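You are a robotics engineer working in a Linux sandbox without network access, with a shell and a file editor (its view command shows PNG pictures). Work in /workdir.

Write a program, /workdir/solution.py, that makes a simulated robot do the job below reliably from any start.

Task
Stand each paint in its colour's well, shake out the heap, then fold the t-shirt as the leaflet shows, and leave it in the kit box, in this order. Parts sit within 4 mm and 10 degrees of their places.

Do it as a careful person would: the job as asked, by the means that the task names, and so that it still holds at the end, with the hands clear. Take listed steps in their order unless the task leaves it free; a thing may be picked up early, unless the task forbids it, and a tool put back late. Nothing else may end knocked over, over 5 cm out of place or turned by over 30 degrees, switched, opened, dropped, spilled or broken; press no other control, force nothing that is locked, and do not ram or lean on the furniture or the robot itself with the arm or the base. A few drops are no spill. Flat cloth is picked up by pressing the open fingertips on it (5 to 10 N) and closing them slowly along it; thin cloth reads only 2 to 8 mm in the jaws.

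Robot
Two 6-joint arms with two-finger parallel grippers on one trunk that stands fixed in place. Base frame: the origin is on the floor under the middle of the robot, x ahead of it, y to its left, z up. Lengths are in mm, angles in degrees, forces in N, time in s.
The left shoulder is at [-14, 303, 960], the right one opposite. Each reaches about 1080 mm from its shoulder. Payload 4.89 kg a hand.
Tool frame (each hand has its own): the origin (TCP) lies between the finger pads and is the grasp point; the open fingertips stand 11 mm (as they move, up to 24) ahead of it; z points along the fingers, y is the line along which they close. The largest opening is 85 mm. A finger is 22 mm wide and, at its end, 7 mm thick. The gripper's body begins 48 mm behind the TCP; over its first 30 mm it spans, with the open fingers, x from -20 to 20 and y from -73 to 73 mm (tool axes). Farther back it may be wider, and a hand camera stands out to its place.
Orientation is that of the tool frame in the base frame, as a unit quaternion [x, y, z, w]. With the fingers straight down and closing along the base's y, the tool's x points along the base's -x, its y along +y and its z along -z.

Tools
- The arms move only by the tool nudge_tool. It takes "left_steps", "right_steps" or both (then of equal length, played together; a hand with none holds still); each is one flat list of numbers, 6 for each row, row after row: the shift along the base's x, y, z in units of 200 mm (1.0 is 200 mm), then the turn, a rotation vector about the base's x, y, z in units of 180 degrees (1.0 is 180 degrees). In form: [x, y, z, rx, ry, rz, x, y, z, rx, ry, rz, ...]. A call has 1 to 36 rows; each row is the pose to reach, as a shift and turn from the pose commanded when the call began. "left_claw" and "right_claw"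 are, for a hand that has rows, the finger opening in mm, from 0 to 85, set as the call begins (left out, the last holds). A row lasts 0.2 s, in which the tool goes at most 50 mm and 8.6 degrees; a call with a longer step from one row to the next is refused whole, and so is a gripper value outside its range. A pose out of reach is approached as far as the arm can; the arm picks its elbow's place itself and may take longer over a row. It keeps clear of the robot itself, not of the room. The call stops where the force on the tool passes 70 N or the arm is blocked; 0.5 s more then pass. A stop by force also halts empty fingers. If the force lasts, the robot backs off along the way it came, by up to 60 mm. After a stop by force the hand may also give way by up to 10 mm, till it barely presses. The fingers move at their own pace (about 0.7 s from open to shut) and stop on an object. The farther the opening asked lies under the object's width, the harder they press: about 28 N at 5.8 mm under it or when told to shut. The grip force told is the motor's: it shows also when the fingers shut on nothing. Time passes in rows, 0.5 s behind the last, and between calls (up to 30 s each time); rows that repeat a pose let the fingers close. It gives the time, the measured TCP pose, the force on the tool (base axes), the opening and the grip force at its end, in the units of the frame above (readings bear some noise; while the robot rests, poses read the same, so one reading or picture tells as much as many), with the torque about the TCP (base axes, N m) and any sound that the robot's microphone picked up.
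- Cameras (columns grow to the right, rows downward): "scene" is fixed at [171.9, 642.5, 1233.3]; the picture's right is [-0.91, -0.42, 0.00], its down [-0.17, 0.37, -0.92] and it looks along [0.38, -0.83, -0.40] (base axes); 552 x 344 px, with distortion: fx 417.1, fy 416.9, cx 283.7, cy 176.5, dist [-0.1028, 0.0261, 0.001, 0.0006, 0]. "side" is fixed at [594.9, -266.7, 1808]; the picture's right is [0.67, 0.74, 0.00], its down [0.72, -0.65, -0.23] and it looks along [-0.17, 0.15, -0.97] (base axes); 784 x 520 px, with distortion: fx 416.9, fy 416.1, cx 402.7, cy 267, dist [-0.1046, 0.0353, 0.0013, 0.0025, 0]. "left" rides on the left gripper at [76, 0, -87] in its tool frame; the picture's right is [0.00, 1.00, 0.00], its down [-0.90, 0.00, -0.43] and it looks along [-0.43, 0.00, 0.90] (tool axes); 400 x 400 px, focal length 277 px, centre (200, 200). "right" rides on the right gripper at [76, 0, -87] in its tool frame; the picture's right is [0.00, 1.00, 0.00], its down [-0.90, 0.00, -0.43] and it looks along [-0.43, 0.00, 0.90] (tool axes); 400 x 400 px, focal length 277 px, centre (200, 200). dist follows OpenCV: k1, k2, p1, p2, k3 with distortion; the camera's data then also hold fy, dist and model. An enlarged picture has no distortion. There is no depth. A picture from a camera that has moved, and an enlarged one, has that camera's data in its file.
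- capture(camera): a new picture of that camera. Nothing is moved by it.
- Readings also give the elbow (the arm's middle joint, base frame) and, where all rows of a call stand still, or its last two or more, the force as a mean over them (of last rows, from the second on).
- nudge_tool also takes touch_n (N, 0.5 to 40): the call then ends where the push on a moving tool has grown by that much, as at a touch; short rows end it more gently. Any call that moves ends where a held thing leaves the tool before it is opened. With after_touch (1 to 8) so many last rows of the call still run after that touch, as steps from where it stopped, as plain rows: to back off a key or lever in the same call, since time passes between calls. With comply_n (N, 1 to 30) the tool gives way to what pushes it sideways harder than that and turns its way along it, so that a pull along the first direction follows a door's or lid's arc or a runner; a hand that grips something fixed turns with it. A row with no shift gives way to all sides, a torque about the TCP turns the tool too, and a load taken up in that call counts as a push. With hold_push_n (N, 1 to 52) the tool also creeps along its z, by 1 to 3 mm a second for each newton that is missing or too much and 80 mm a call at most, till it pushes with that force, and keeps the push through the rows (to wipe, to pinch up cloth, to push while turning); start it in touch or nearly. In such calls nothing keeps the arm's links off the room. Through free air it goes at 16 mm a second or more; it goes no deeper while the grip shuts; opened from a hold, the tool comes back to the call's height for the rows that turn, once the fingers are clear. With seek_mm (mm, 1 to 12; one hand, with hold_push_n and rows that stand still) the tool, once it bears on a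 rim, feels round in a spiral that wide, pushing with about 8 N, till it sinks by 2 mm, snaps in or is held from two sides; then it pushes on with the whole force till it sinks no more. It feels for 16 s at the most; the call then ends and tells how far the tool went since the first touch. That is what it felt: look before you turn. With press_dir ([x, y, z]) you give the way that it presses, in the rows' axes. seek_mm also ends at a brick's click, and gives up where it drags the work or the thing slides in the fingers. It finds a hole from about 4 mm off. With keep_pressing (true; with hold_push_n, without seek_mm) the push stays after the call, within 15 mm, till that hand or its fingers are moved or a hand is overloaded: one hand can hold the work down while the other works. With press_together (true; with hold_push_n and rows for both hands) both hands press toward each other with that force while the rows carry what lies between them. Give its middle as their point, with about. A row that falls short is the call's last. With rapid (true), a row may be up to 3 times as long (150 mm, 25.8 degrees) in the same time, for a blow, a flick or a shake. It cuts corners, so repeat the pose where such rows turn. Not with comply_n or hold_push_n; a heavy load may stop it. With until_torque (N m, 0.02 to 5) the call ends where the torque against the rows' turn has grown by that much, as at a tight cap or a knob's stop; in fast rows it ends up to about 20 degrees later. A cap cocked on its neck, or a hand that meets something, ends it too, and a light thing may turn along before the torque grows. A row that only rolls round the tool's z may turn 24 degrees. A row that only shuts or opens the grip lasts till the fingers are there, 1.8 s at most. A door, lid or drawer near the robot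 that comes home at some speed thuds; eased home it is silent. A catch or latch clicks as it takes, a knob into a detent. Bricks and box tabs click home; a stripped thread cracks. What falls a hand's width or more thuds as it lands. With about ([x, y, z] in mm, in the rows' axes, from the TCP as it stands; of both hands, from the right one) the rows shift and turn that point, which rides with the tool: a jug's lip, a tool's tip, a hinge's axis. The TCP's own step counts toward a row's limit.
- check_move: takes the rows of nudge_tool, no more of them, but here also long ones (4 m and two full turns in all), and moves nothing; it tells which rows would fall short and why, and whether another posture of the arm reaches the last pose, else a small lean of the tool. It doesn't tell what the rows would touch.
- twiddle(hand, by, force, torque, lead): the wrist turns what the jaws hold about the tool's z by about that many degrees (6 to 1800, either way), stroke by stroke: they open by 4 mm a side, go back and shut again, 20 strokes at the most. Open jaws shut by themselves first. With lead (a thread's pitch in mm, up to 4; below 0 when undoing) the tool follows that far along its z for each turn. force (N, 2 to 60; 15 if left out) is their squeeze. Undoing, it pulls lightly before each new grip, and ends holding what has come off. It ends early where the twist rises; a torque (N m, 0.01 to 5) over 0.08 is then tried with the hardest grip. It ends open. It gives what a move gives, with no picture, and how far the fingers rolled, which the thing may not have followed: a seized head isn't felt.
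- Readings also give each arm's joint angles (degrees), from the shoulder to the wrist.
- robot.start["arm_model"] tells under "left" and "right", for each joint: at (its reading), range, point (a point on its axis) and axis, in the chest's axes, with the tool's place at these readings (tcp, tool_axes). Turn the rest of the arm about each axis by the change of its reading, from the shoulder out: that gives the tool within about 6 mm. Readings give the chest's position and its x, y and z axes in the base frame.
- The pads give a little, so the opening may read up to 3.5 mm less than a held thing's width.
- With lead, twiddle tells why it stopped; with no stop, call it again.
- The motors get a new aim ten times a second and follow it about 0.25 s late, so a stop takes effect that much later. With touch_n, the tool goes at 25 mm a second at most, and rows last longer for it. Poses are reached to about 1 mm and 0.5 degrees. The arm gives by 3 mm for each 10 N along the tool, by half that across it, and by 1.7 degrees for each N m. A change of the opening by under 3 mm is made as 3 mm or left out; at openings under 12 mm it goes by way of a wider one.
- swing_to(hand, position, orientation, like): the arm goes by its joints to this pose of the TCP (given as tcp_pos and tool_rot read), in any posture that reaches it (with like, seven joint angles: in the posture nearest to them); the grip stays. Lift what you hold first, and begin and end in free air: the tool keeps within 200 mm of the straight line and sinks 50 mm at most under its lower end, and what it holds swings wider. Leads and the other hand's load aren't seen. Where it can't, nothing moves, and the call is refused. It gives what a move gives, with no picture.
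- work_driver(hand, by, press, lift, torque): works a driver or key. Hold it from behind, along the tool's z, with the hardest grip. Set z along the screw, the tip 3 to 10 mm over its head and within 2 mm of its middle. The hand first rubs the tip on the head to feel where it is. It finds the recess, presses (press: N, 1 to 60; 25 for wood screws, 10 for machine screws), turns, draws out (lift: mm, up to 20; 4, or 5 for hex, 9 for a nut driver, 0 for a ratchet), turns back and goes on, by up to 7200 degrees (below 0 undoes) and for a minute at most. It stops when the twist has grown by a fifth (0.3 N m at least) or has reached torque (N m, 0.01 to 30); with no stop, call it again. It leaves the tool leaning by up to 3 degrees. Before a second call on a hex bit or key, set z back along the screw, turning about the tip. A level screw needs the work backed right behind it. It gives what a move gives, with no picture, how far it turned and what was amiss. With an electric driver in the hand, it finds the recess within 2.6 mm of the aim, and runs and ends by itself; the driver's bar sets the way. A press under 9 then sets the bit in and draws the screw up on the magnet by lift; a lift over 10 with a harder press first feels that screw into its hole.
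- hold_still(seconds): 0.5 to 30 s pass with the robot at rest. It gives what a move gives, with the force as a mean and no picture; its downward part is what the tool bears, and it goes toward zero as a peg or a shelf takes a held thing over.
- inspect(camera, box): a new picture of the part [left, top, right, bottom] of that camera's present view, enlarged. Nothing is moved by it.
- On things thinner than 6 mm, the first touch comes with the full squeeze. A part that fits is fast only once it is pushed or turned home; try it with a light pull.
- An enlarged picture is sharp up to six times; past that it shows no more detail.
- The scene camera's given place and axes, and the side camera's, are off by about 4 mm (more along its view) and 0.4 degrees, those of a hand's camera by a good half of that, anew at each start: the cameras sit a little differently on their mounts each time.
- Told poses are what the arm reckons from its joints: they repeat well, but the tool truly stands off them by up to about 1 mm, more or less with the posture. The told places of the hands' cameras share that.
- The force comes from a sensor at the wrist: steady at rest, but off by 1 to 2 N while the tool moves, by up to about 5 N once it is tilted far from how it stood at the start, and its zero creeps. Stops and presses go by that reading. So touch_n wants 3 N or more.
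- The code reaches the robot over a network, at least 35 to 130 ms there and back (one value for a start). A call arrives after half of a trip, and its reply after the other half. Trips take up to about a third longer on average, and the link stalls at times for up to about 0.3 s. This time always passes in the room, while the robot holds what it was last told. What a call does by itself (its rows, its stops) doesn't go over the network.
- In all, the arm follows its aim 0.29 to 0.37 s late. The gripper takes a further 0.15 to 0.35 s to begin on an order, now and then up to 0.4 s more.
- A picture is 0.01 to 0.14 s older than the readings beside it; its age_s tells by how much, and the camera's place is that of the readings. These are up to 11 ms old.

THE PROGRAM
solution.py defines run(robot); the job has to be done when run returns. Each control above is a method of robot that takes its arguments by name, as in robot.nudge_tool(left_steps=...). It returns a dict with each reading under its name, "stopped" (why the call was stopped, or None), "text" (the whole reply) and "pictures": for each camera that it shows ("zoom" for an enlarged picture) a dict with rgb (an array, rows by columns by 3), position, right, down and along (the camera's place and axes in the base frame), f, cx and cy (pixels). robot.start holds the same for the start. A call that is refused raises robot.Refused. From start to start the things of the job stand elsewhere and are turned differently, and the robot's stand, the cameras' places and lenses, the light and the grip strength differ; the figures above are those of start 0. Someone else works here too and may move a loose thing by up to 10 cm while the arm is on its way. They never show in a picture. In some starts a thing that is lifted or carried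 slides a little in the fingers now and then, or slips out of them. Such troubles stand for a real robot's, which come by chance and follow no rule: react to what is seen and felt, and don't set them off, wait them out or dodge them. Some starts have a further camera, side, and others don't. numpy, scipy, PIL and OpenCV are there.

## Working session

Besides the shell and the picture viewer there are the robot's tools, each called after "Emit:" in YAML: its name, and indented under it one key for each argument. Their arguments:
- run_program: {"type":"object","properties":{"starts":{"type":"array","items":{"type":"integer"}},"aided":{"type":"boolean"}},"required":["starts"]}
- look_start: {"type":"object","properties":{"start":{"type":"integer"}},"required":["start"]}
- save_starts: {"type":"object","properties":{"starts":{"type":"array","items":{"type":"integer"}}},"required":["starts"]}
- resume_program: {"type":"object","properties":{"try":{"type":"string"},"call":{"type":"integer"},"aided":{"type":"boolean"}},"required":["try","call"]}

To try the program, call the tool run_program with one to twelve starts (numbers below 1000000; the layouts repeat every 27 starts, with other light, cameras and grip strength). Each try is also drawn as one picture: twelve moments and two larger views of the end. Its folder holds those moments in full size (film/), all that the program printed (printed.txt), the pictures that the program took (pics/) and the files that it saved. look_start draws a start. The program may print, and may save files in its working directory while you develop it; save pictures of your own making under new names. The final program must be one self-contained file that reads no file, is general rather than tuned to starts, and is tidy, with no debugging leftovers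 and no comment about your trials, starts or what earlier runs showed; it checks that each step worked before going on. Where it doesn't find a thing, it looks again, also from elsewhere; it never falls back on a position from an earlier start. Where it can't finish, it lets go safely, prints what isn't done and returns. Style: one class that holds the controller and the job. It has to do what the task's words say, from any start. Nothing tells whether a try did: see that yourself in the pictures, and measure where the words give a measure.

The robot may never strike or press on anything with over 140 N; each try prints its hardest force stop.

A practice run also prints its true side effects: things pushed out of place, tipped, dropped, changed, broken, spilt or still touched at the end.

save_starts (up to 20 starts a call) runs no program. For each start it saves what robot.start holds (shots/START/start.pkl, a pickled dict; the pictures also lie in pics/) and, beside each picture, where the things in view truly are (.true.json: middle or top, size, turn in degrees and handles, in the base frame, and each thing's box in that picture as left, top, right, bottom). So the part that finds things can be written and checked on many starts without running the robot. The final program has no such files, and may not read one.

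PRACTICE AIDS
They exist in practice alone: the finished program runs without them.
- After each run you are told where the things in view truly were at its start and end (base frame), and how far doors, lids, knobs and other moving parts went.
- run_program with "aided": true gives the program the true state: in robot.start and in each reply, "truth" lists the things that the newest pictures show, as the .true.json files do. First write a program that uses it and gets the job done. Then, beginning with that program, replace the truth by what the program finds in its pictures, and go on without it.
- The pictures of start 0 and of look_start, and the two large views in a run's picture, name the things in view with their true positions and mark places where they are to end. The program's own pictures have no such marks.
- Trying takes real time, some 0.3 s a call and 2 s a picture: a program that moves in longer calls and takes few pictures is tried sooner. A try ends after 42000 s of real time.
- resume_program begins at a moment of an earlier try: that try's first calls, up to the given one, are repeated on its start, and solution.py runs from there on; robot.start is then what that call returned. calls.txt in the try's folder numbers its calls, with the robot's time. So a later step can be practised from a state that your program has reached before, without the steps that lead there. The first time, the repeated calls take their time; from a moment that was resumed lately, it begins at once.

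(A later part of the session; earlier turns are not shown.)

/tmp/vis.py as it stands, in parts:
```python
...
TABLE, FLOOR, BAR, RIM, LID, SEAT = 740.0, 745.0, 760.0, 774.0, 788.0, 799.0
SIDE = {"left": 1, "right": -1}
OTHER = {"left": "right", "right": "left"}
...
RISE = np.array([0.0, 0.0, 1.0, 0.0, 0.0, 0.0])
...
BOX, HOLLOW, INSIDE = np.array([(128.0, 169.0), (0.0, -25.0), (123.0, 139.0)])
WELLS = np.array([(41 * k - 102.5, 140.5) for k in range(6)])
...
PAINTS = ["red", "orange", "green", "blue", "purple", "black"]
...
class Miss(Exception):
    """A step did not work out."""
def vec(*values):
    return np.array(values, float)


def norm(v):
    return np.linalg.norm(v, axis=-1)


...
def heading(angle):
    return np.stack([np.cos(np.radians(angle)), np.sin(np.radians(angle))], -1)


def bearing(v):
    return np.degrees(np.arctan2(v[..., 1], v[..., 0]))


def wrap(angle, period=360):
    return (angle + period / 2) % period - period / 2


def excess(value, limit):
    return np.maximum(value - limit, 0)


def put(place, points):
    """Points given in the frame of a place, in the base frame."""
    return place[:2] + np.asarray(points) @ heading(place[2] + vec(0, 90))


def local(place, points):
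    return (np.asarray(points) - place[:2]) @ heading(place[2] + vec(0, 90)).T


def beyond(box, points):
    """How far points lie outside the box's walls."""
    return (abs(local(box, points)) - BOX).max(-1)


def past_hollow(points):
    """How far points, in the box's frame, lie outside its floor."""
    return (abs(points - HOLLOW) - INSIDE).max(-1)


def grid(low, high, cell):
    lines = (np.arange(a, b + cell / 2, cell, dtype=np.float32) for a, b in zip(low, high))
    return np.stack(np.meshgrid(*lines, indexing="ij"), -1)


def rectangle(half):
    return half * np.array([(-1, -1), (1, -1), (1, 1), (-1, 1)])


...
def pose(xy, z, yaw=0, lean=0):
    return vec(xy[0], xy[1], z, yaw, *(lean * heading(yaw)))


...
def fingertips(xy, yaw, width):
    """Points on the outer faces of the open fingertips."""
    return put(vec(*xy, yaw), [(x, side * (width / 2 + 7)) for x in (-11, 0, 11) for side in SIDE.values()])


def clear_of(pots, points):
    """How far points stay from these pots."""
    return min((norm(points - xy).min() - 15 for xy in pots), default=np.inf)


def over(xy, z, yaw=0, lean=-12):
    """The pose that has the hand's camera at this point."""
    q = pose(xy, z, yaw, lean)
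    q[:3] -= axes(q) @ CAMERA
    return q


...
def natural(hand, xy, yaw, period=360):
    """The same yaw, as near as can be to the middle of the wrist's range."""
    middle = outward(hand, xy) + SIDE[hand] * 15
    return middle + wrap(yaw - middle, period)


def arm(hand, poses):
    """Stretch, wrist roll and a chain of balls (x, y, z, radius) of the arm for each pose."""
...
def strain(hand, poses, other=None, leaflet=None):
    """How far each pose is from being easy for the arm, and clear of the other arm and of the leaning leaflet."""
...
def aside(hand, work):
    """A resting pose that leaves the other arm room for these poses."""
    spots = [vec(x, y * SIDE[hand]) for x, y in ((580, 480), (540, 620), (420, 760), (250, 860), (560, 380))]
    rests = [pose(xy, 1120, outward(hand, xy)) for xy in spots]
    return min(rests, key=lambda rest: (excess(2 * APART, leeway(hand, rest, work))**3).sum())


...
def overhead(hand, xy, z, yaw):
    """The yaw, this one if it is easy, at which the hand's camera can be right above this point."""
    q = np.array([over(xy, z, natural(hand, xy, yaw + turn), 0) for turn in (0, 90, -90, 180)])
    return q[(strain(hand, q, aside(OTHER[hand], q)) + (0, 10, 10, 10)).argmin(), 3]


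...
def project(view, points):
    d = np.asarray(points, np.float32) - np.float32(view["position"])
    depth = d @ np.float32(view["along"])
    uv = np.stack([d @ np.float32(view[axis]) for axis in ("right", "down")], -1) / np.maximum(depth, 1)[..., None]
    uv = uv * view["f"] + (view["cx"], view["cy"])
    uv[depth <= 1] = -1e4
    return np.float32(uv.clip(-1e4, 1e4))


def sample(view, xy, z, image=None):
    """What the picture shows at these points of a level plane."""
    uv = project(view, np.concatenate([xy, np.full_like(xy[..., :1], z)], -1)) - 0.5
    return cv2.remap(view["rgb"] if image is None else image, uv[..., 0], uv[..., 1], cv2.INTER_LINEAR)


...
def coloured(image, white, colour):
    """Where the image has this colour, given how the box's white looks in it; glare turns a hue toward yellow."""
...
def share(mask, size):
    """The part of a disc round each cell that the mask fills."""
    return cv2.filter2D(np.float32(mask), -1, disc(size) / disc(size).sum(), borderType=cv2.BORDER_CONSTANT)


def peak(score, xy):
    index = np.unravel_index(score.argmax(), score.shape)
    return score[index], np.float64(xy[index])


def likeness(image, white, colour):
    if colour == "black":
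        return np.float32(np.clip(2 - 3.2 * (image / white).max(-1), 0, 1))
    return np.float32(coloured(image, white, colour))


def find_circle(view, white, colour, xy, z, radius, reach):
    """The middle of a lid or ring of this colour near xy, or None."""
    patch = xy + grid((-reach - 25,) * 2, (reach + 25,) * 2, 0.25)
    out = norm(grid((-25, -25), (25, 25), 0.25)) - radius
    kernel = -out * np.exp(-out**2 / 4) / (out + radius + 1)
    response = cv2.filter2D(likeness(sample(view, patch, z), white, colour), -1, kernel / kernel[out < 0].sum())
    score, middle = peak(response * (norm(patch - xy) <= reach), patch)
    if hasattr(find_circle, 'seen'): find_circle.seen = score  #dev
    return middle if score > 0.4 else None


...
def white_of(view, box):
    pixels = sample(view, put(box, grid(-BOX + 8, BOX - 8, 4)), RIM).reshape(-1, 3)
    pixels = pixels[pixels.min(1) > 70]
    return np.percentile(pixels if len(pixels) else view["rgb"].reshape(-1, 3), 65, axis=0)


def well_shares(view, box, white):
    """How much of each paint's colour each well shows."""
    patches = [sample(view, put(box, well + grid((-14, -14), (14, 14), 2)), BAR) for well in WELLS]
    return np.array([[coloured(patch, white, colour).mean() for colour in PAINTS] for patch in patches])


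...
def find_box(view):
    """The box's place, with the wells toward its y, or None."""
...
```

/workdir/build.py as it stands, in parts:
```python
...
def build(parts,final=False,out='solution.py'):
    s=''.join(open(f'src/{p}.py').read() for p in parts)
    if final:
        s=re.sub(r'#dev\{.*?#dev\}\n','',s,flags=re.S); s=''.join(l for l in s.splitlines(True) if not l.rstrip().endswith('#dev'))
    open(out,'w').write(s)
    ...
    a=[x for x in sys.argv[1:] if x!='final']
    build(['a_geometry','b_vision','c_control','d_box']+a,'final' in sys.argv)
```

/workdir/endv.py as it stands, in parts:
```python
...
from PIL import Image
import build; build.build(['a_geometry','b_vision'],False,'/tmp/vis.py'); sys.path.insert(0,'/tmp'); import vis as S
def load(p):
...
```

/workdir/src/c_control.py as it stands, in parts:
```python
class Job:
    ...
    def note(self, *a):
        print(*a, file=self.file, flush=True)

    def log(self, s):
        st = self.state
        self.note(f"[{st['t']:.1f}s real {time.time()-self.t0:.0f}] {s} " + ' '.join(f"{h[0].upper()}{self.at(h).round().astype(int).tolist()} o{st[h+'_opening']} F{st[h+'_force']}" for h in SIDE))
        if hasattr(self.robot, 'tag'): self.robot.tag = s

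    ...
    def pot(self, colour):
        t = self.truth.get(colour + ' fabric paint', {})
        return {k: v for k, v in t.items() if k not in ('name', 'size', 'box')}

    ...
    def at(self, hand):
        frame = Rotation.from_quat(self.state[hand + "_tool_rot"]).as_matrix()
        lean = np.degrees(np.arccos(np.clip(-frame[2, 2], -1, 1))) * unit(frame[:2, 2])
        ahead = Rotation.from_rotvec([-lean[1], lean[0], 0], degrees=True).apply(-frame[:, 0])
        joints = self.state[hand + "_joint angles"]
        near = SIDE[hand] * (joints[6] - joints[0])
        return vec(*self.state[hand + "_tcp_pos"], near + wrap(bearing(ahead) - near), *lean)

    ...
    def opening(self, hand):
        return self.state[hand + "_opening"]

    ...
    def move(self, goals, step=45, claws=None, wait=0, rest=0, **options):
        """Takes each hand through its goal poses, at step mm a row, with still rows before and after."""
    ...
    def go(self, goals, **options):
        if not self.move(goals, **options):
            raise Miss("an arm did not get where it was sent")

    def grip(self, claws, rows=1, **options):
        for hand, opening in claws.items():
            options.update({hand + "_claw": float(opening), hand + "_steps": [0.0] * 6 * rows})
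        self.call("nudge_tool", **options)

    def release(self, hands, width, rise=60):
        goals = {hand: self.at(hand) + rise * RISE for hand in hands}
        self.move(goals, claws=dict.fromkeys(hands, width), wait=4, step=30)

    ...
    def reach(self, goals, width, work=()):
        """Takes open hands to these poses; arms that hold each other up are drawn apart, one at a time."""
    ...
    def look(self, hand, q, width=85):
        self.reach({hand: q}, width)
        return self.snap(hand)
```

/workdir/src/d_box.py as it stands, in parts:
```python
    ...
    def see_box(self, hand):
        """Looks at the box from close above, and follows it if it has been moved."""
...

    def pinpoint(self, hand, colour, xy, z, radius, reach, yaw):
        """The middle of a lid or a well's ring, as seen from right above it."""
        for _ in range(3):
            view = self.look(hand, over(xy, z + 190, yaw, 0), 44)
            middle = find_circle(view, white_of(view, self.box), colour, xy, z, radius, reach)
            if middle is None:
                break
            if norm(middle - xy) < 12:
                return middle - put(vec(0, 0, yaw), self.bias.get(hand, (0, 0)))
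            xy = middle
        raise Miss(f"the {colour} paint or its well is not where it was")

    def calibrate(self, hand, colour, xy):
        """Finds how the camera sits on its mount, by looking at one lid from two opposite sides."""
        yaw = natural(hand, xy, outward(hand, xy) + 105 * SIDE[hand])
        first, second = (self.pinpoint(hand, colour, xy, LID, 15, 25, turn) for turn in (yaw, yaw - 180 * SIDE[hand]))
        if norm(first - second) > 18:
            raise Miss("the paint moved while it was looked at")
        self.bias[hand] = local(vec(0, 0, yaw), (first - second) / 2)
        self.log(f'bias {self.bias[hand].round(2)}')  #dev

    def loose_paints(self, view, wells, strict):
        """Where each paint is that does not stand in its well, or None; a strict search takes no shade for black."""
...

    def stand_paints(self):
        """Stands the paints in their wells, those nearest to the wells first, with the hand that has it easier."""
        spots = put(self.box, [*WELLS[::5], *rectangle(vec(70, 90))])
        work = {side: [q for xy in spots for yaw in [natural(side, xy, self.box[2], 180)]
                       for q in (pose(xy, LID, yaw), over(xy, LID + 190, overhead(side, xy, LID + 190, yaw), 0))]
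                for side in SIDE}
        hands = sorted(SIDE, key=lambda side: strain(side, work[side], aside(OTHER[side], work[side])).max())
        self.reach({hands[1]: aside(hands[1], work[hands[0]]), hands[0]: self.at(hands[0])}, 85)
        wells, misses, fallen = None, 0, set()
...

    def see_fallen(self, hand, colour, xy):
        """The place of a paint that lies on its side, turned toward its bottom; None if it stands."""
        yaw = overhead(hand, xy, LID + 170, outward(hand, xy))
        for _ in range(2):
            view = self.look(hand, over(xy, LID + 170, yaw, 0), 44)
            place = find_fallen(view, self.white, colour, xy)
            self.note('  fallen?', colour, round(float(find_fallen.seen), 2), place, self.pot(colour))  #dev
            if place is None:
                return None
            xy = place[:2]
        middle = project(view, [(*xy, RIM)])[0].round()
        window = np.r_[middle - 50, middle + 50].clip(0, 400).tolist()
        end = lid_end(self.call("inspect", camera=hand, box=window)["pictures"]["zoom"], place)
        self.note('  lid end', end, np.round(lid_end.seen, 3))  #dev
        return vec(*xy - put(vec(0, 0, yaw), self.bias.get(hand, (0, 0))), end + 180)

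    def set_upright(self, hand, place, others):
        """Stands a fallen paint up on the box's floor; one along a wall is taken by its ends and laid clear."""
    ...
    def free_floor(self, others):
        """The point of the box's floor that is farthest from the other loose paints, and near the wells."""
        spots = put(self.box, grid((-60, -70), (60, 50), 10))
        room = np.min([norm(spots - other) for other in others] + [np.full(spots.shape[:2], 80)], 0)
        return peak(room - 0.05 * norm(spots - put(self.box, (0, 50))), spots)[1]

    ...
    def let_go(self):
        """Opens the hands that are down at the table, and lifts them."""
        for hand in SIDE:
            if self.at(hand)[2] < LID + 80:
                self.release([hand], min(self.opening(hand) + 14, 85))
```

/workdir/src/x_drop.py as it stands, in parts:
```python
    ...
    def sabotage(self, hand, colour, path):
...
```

View /workdir/view/m.png

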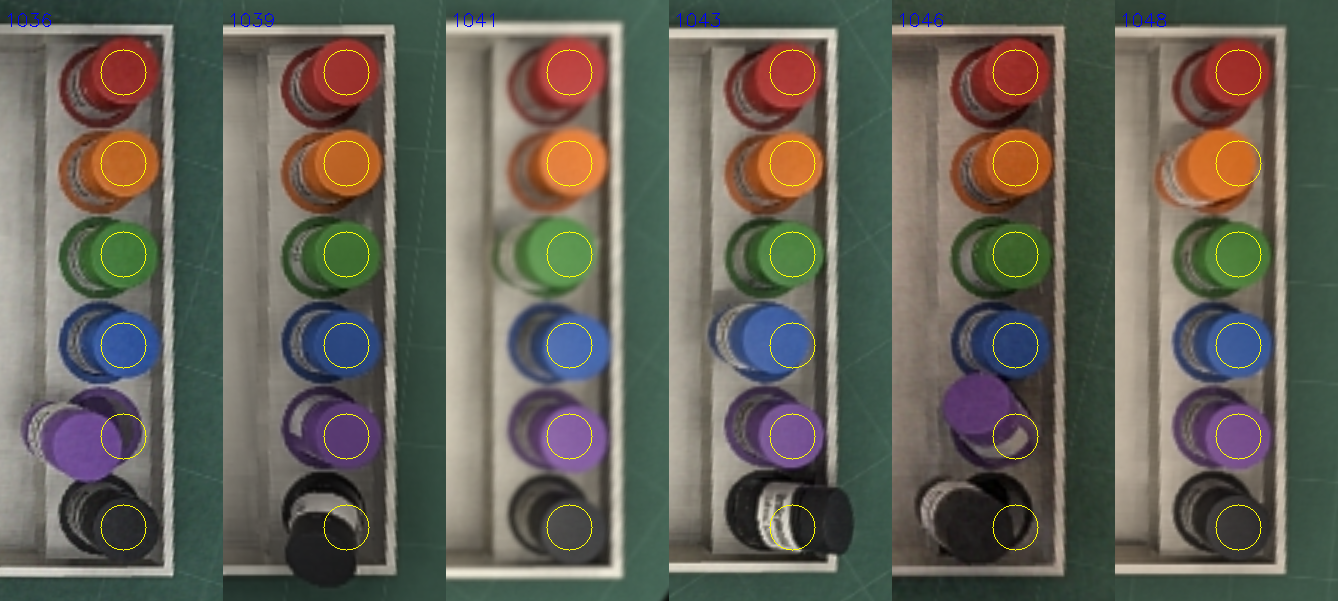

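```bash
cd /workdir && python - <<'E'
def sub(p,*pairs):
    s=open(p).read()
    for a,b in pairs:
        assert s.count(a)==1,(p,a,s.count(a)); s=s.replace(a,b)
    open(p,'w').write(s)
sub('src/a_geometry.py',('''def past_hollow(points):''','''def on_bar(box, xy):
    """Whether a lid at this point is over the bar that has the wells."""
    return (abs(local(box, xy) - (0, 148)) < (BOX[0] + 10, 36)).all()


def past_hollow(points):'''))
sub('src/b_vision.py',
('''    """The middle of a lid or ring of this colour near xy, or None."""''','''    """How well a lid or ring of this colour shows near xy, and its middle."""'''),
('''    score, middle = peak(response * (norm(patch - xy) <= reach), patch)
    if hasattr(find_circle, 'seen'): find_circle.seen = score  #dev
    return middle if score > 0.4 else None
''','''    return peak(np.where(norm(patch - xy) <= reach, response, -1), patch)


def find_perched(view, white, colour, well):
    """The lid of a pot that stands or leans out over the ring of its well, seen from right above; or None."""
    eye, z = np.array(view["position"]), LID + 10
    ring = find_circle(view, white, colour, well, BAR, 19.5, 8)[1]
    ring = eye[:2] + (ring - eye[:2]) * (eye[2] - z) / (eye[2] - BAR)
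    xy = ring + grid((-64, -64), (64, 64), 0.5)
    image, out = sample(view, xy, z), norm(xy - ring)
    shows = coloured(image, white, colour) & (likeness(image, white, colour) > 0.3)
    score, lid = peak(share((2 * shows - 1) * (out > 18), 59) * (out < 45), xy)
    find_perched.seen = score, lid - ring  #dev
    return lid if score > 0.1 else None
'''))
s=open('src/d_box.py').read()
a=s.index("    def pinpoint(self"); b=s.index("    def calibrate(")
s=s[:a]+'''    def unbiased(self, hand, xy, yaw):
        """Where a point is that the hand's camera, looking straight down at this yaw, has seen at xy."""
        return xy - put(vec(0, 0, yaw), self.bias.get(hand, (0, 0)))

    def pinpoint(self, hand, colour, xy, z, radius, reach, yaw):
        """The middle of a lid or a well's ring, as seen from right above it."""
        for _ in range(3):
            view = self.look(hand, over(xy, z + 190, yaw, 0), 44)
            score, middle = find_circle(view, white_of(view, self.box), colour, xy, z, radius, reach)
            if score < 0.4:
                break
            if norm(middle - xy) < 12:
                return self.unbiased(hand, middle, yaw)
            xy = middle
        raise Miss(f"the {colour} paint or its well is not where it was")

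'''+s[b:]
a=s.index("    def stand_paints(self"); b=s.index("    def see_fallen(")
s=s[:a]+'''    def perched_paints(self, hand, wells):
        """The lids of the paints that stand or lean on the rims of these wells."""
        lids = {}
        for colour, well in wells.items():
            well = put(self.box, well)
            yaw = overhead(hand, well, BAR + 190, self.box[2])
            lid = find_perched(self.look(hand, over(well, BAR + 190, yaw, 0), 44), self.white, colour, well)
            self.note('  perched?', colour, round(float(find_perched.seen[0]), 2), local(vec(0, 0, self.box[2]), find_perched.seen[1]).round(), self.pot(colour))  #dev
            if lid is not None:
                lids[colour] = self.unbiased(hand, lid, yaw)
        return lids

    def hands_for_paints(self):
        """Both hands, first the one that works more easily in the box; the other makes room."""
        spots = put(self.box, [*WELLS[::5], *rectangle(vec(70, 90))])
        work = {side: [q for xy in spots for yaw in [natural(side, xy, self.box[2], 180)]
                       for q in (pose(xy, LID, yaw), over(xy, LID + 190, overhead(side, xy, LID + 190, yaw), 0))]
                for side in SIDE}
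        hands = sorted(SIDE, key=lambda side: strain(side, work[side], aside(OTHER[side], work[side])).max())
        self.reach({hands[1]: aside(hands[1], work[hands[0]]), hands[0]: self.at(hands[0])}, 85)
        return hands

    def stand_paints(self):
        """Stands the paints in their wells, those nearest to the wells first, and looks at each one again."""
        hands, wells, misses, fallen, doubtful = self.hands_for_paints(), None, 0, set(), set()
        for _ in range(45):
            hand = hands[misses % 6 > 3]
            try:
                view = self.see_box(hand)
                wells = wells or dict(zip(PAINTS, WELLS[well_shares(view, self.box, self.white).argmax(0)]))
                loose = self.loose_paints(view, wells, misses % 2)
                doubtful |= {colour for colour, xy in loose.items() if xy is None}
                perched = self.perched_paints(hand, {colour: wells[colour] for colour in sorted(doubtful)})
                loose, doubtful = loose | perched, set(perched)
                self.log(f'box {self.box.round(1)} loose ' + str({k: v if v is None else local(self.box, v).round().tolist() for k, v in loose.items()}))  #dev
                if not loose:
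                    return
                seen = {colour: xy for colour, xy in loose.items() if xy is not None}
                if not seen:
                    raise Miss(f"the {' and the '.join(loose)} paint is not to be seen")
                order = sorted(seen, key=lambda name: (name in fallen, -local(self.box, seen[name])[1]))
                colour = order[misses // 2 % len(seen)]
                xy, others, across = seen.pop(colour), list(seen.values()), misses % 3 == 2
                doubtful.add(colour)
                place = self.see_fallen(hand, colour, xy) if misses or colour in fallen else None
                if place is None and colour in perched and on_bar(self.box, xy):
                    self.take_down(hand, colour, xy, others, across)
                elif place is None:
                    self.stand_paint(hand, colour, xy, put(self.box, wells[colour]), others, across)
                elif colour in fallen or fallen >= set(seen):
                    self.set_upright(hand, place, others)
                else:
                    fallen.add(colour)
                misses = 0
            except Miss as miss:
                misses += 1
                self.log(f'MISS {miss}')  #dev
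                print(f"Trying again: {miss}.")
                self.let_go()
        raise Miss("not all paints stand in their wells")

    def take_paint(self, hand, colour, lid, foot, yaw, others):
        """Grips a paint by its lid, as near to this yaw as there is room, with the fingers round its foot too."""
        near, grips = [xy for xy in [*others, *put(self.box, WELLS)] if norm(xy - foot) > 24], []
        for grasp in (yaw, *(natural(hand, lid, yaw + turn, 180) for turn in (30, -30, 60, -60, 90))):
            lean = (lid - foot) @ heading(grasp + 90)
            xy = lid - np.sign(lean) * excess(abs(lean) / 2, 3) * heading(grasp + 90)
            width = 44 + excess(abs(lean), 8)
            grips.append((min(clear_of(near, fingertips(xy, grasp, width)), 3), pose(xy, SEAT, grasp), width))
        _, q, width = max(grips, key=lambda grip: grip[0])
        above = [q + rise * RISE for rise in (70, 22 + 15 * on_bar(self.box, lid))]
        self.go({hand: above}, claws={hand: min(width, 85)}, step=25, rest=1)
        self.go({hand: q}, touch_n=6)
        self.grip({hand: 24})
        self.log(f'gripped {colour} lean {local(vec(0, 0, self.box[2]), lid - foot).round()} turn {wrap(q[3] - yaw, 180):.0f} width {width:.0f}')  #dev
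        if not 27 < self.opening(hand) < 41:
            raise Miss(f"the {colour} paint is not between the fingers")
        return q[3]

    def check_paint(self, hand, colour):
        if self.opening(hand) < 27:
            raise Miss(f"the {colour} paint slipped out of the fingers")

    def set_down(self, hand, colour, others):
        """Stands the paint in the hand on the box's floor."""
        free, q = self.free_floor(others), self.at(hand)
        yaw = natural(hand, free, q[3], 180) if abs(arm(hand, pose(free, SEAT, q[3]))[1]) > 150 else q[3]
        self.move({hand: [pose(q, SEAT + 60, q[3]), pose(free, SEAT + 60, yaw), pose(free, SEAT + 8, yaw)]}, step=25)
        self.check_paint(hand, colour)
        self.move({hand: pose(free, SEAT - 18, yaw)}, touch_n=4)
        self.log('set on the floor')  #dev
        self.release([hand], 42)

    def take_down(self, hand, colour, lid, others, across):
        """Takes a paint off the bar; one that leans is righted over its well, or it would jam there."""
        foot = min(put(self.box, WELLS), key=lambda well: norm(well - lid))
        yaw = natural(hand, lid, bearing(lid - foot) + 90 * (not across), 180)
        grasp = self.take_paint(hand, colour, lid, foot, yaw, others)
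        self.move({hand: pose(foot, SEAT + 8, grasp)}, step=8)
        self.check_paint(hand, colour)
        self.set_down(hand, colour, others)

    def stand_paint(self, hand, colour, lid, well, others, across):
        """Takes a paint and stands it in its well; one that is askew is first stood on the box's floor."""
        if hand not in self.bias:
            self.calibrate(hand, colour, lid)
        yaw = natural(hand, (lid + well) / 2, self.box[2], 180)
        well = self.pinpoint(hand, colour, well, BAR, 19.5, 9, overhead(hand, well, BAR + 190, yaw))
        lid = self.pinpoint(hand, colour, lid, LID, 15, 30, overhead(hand, lid, LID + 190, yaw))
        self.note('  take', colour, local(self.box, lid).round(), self.pot(colour))  #dev
        if on_bar(self.box, lid):
            return self.take_down(hand, colour, lid, others, across)
        grasp = self.take_paint(hand, colour, lid, lid, yaw, others)
        if self.opening(hand) < 32.5:
            before = well - 45 * heading(self.box[2] + 90)
            crowded = any(norm(np.linspace(lid, before, 30) - other).min() < 44 for other in others)
            z = SEAT + (52 if crowded or beyond(self.box, lid) > 0 else 26)
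            self.sabotage(hand, colour, [pose(lid, z, grasp), pose(before, z, yaw), pose(well, z, yaw)])  #dev
            if self.move({hand: [pose(lid, z, grasp), pose(before, z, yaw), pose(well, z, yaw)]}, step=25, rest=1):
                self.move({hand: pose(well, SEAT + 20, yaw)}, step=15, rest=1)
                self.move({hand: pose(well, SEAT - 0.5, yaw)}, touch_n=4)
                self.log(f'down {self.at(hand).round(1)}')  #dev
                if self.at(hand)[2] > SEAT + 10 and self.opening(hand) > 27:
                    self.grip({hand: 24}, 2, hold_push_n=7, seek_mm=4)
                    self.log(f'SEEK {self.at(hand).round(1)} {self.state["text"][:300]}')  #dev
        self.check_paint(hand, colour)
        if norm(self.at(hand)[:2] - well) > 6 or self.at(hand)[2] > SEAT + 8:
            return self.set_down(hand, colour, others)
        return self.release([hand], 42)

'''+s[b:]
s=s.replace("        return vec(*xy - put(vec(0, 0, yaw), self.bias.get(hand, (0, 0))), end + 180)","        return vec(*self.unbiased(hand, xy, yaw), end + 180)")
s=s.replace("""        free, q = self.free_floor(others), self.at(hand)
        yaw = natural(hand, free, q[3], 180) if abs(arm(hand, pose(free, SEAT, q[3]))[1]) > 150 else q[3]
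""","""        free, q = self.free_floor(others), self.at(hand)
        yaw = natural(hand, free, q[3])
""")
open('src/d_box.py','w').write(s)
E
cat > t_per.py <<'E'
import glob,json,numpy as np,cv2,sys
from PIL import Image
import build; build.build(['a_geometry','b_vision'],False,'/tmp/vis.py')
sys.path.insert(0,'/tmp'); import vis as S
def load(p):
    v=json.load(open(p[:-4]+'.json')); v['rgb']=np.array(Image.open(p).convert('RGB')); return v
t=[]; low=[]
for d in sys.argv[1:]:
    ps=sorted(glob.glob(f'runs/{d}/pics/*left.png')+glob.glob(f'runs/{d}/pics/*right.png'),key=lambda p:int(p.split('/')[-1].split('_')[0]))
    last=None; shown=0
    for p in ps:
        j=json.load(open(p[:-4]+'.json'))
        if abs(j['position'][2]-1150)<4: last=p; box=None
        elif abs(j['position'][2]-950)<3 and last:
            if box is None: b=load(last); box=S.find_box(b); white=S.white_of(b,box)
            W=S.put(box,S.WELLS); k=S.norm(W-j['position'][:2]).argmin(); v=load(p)
            lid=S.find_perched(v,white,S.PAINTS[k],W[k]); sc,ln=S.find_perched.seen
            if lid is None: low.append(round(float(sc),2))
            elif shown<3:
                shown+=1; a=S.sample(v,W[k]+S.grid((-50,-50),(50,50),.6),798).copy(); c=(lid-W[k]+50)/.6
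                cv2.circle(a,(int(c[1]),int(c[0])),25,(255,255,0),1); cv2.putText(a,f'{d[-4:]} {sc:.2f}',(2,14),0,.5,(0,0,255),1); t.append(a)
print(len(low),sorted(low)[-12:])
while len(t)%8: t.append(t[0]*0)
Image.fromarray(np.vstack([np.hstack(t[i:i+8]) for i in range(0,len(t),8)])).save('view/m.png')
E
timeout 500 python t_per.py 024_start1030 024_start1033 024_start1036 024_start1039 024_start1041 024_start1043 024_start1046 024_start1048 023_start242
```

```text
68 [0.0, 0.0, 0.0, 0.0, 0.0, 0.0, 0.0, 0.01, 0.01, 0.02, 0.03, 0.09]
```

View /workdir/view/m.png

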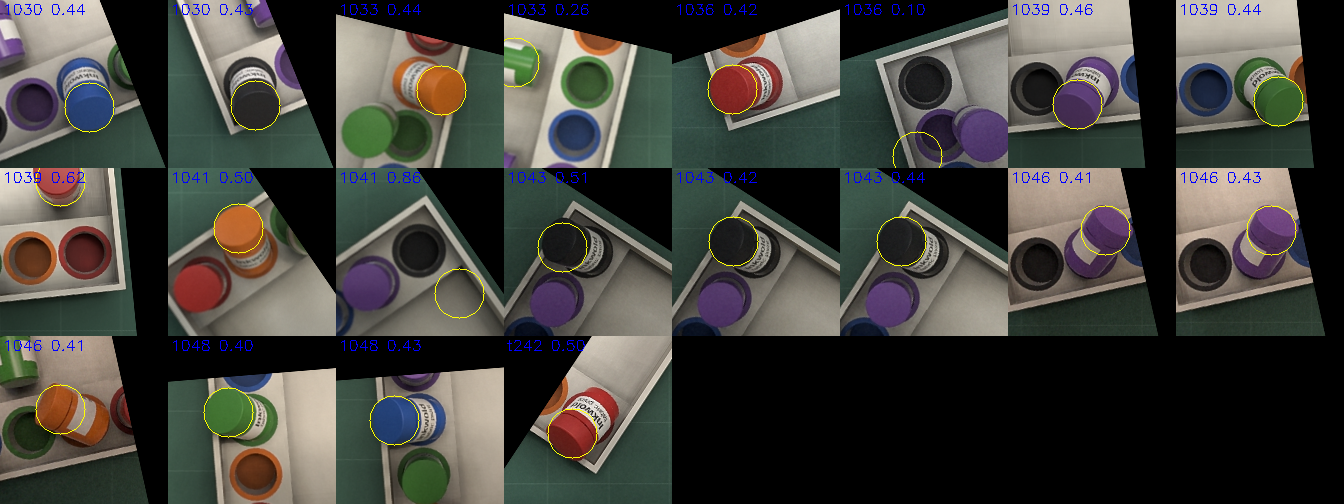

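```bash
cd /workdir && cat > t_blk.py <<'E'
import glob,json,numpy as np,cv2,sys
from PIL import Image
sys.path.insert(0,'/tmp'); import vis as S
def load(p):
    v=json.load(open(p[:-4]+'.json')); v['rgb']=np.array(Image.open(p).convert('RGB')); return v
for d in sorted(glob.glob('runs/024_start*')+glob.glob('runs/020_start*'))[int(sys.argv[1])::2]:
    ps=sorted(glob.glob(f'{d}/pics/*left.png')+glob.glob(f'{d}/pics/*right.png'),key=lambda p:int(p.split('/')[-1].split('_')[0]))
    js=[json.load(open(p[:-4]+'.json')) for p in ps]; last=None
    idx=[i for i,j in enumerate(js) if abs(j['position'][2]-950)<3 and i+1<len(js) and abs(js[i+1]['position'][2]-978)<3]
    for i in idx[::-1][:4]:
        last=[k for k in range(i) if abs(js[k]['position'][2]-1150)<4][-1]
        b=load(ps[last]); box=S.find_box(b); W=S.put(box,S.WELLS)
        if S.norm(W-js[i]['position'][:2]).argmin()!=5: continue
        v,l=load(ps[i]),load(ps[i+1]); white=S.white_of(b,box); own=S.white_of(v,box)
        val=lambda im: cv2.blur((im/white).max(-1).astype(np.float32),(5,5))
        ring=S.find_circle(v,white,'black',W[5],S.BAR,19.5,8)[1]; g=S.grid((-45,-45),(45,45),.5); r=S.norm(g)
        im=S.sample(v,ring+g,S.BAR); a=val(im); grey=S.coloured(im,white,'black')|S.coloured(im,white,'pale')
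        lid=S.find_circle(l,S.white_of(l,box),'black',np.array(l['position'][:2]),S.LID,15,14)[1]; c=val(S.sample(l,lid+g,S.LID))
        print(d[5:8],d[14:],'own/white %.2f'%(own/white).mean(),'ring %.2f'%np.median(a[(r>17)&(r<18.5)]),'lid %.2f'%np.median(c[r<12]),'around',np.percentile(a[(r>23)&(r<45)&grey&(im.min(-1)>0)],(1,5,20)).round(2)); break
E
python t_blk.py 0 > a.txt & python t_blk.py 1 > b.txt; wait; cat a.txt b.txt
```

```text
020 216 own/white 1.16 ring 0.19 lid 0.28 around [0.18 0.26 0.41]
020 221 own/white 0.86 ring 0.19 lid 0.26 around [0.14 0.17 0.41]
020 226 own/white 0.82 ring 0.19 lid 0.33 around [0.19 0.29 0.46]
020 231 own/white 0.98 ring 0.17 lid 0.35 around [0.19 0.31 0.4 ]
020 237 own/white 0.87 ring 0.17 lid 0.32 around [0.21 0.31 0.42]
020 239 own/white 0.97 ring 0.23 lid 0.37 around [0.26 0.45 0.58]
024 1030 own/white 0.80 ring 0.23 lid 0.27 around [0.2  0.25 0.52]
024 1033 own/white 0.94 ring 0.29 lid 0.36 around [0.29 0.5  0.72]
024 1039 own/white 0.97 ring 0.21 lid 0.24 around [0.15 0.2  0.53]
024 1043 own/white 0.84 ring 0.16 lid 0.15 around [0.13 0.14 0.28]
024 1048 own/white 0.83 ring 0.22 lid 0.33 around [0.25 0.38 0.54]
020 219 own/white 0.98 ring 0.27 lid 0.36 around [0.13 0.18 0.58]
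020 225 own/white 0.91 ring 0.26 lid 0.30 around [0.35 0.47 0.62]
020 230 own/white 0.85 ring 0.20 lid 0.36 around [0.25 0.34 0.46]
020 236 own/white 1.04 ring 0.13 lid 0.27 around [0.16 0.18 0.25]
020 238 own/white 0.78 ring 0.20 lid 0.33 around [0.21 0.34 0.49]
024 1031 own/white 0.82 ring 0.15 lid 0.22 around [0.12 0.16 0.32]
024 1036 own/white 0.84 ring 0.20 lid 0.37 around [0.19 0.21 0.46]
024 1041 own/white 0.80 ring 0.17 lid 0.32 around [0.17 0.29 0.37]
024 1050 own/white 0.98 ring 0.25 lid 0.29 around [0.31 0.45 0.66]
```

```bash
cd /workdir && ls && wc -l src/*.py && cat build.py
```

```text
a.txt
b.txt
build.py
core0.py
core1.py
core2.py
cuffs.py
dry.sh
endv.py
exp.py
f.sh
f1.txt
f2.txt
fake.py
fake2.py
fake3.py
final020.py
fs.sh
geo.py
hang.py
hang2.py
lay.py
layouts.pkl
lg.py
lg2.py
log.txt
mend.py
mz.py
mz2.py
mz3.py
openings.py
pics
runs
seen.py
shots
sm.sh
solution.py
src
src009
src013
src014
src015
src016
src020
start0
t1.py
t17.py
t18.py
t19.py
t2.py
t242.py
t3.py
t4.py
t5.py
t6.py
t7.py
t_blk.py
t_fin.py
t_per.py
t_pk.py
t_seq.py
tools_montage.py
v1.py
v10.py
v11.py
v12.py
v13.py
v14.py
v2.py
v3.py
v4.py
v5.py
v6.py
v7.py
v8.py
v9.py
view
  304 src/a_geometry.py
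  316 src/b_vision.py
  162 src/c_control.py
  305 src/d_box.py
  375 src/e_cloth.py
   29 src/x_cloth.py
   34 src/x_drop.py
   12 src/x_dry.py
   38 src/x_fall.py
   12 src/x_free.py
   13 src/x_lean.py
   24 src/x_paints.py
   33 src/x_table.py
    4 src/z_run.py
 1661 total
import sys,re
def build(parts,final=False,out='solution.py'):
    s=''.join(open(f'src/{p}.py').read() for p in parts)
    if final:
        s=re.sub(r'#dev\{.*?#dev\}\n','',s,flags=re.S); s=''.join(l for l in s.splitlines(True) if not l.rstrip().endswith('#dev'))
    open(out,'w').write(s)
if __name__=='__main__':
    a=[x for x in sys.argv[1:] if x!='final']
    build(['a_geometry','b_vision','c_control','d_box']+a,'final' in sys.argv)
```

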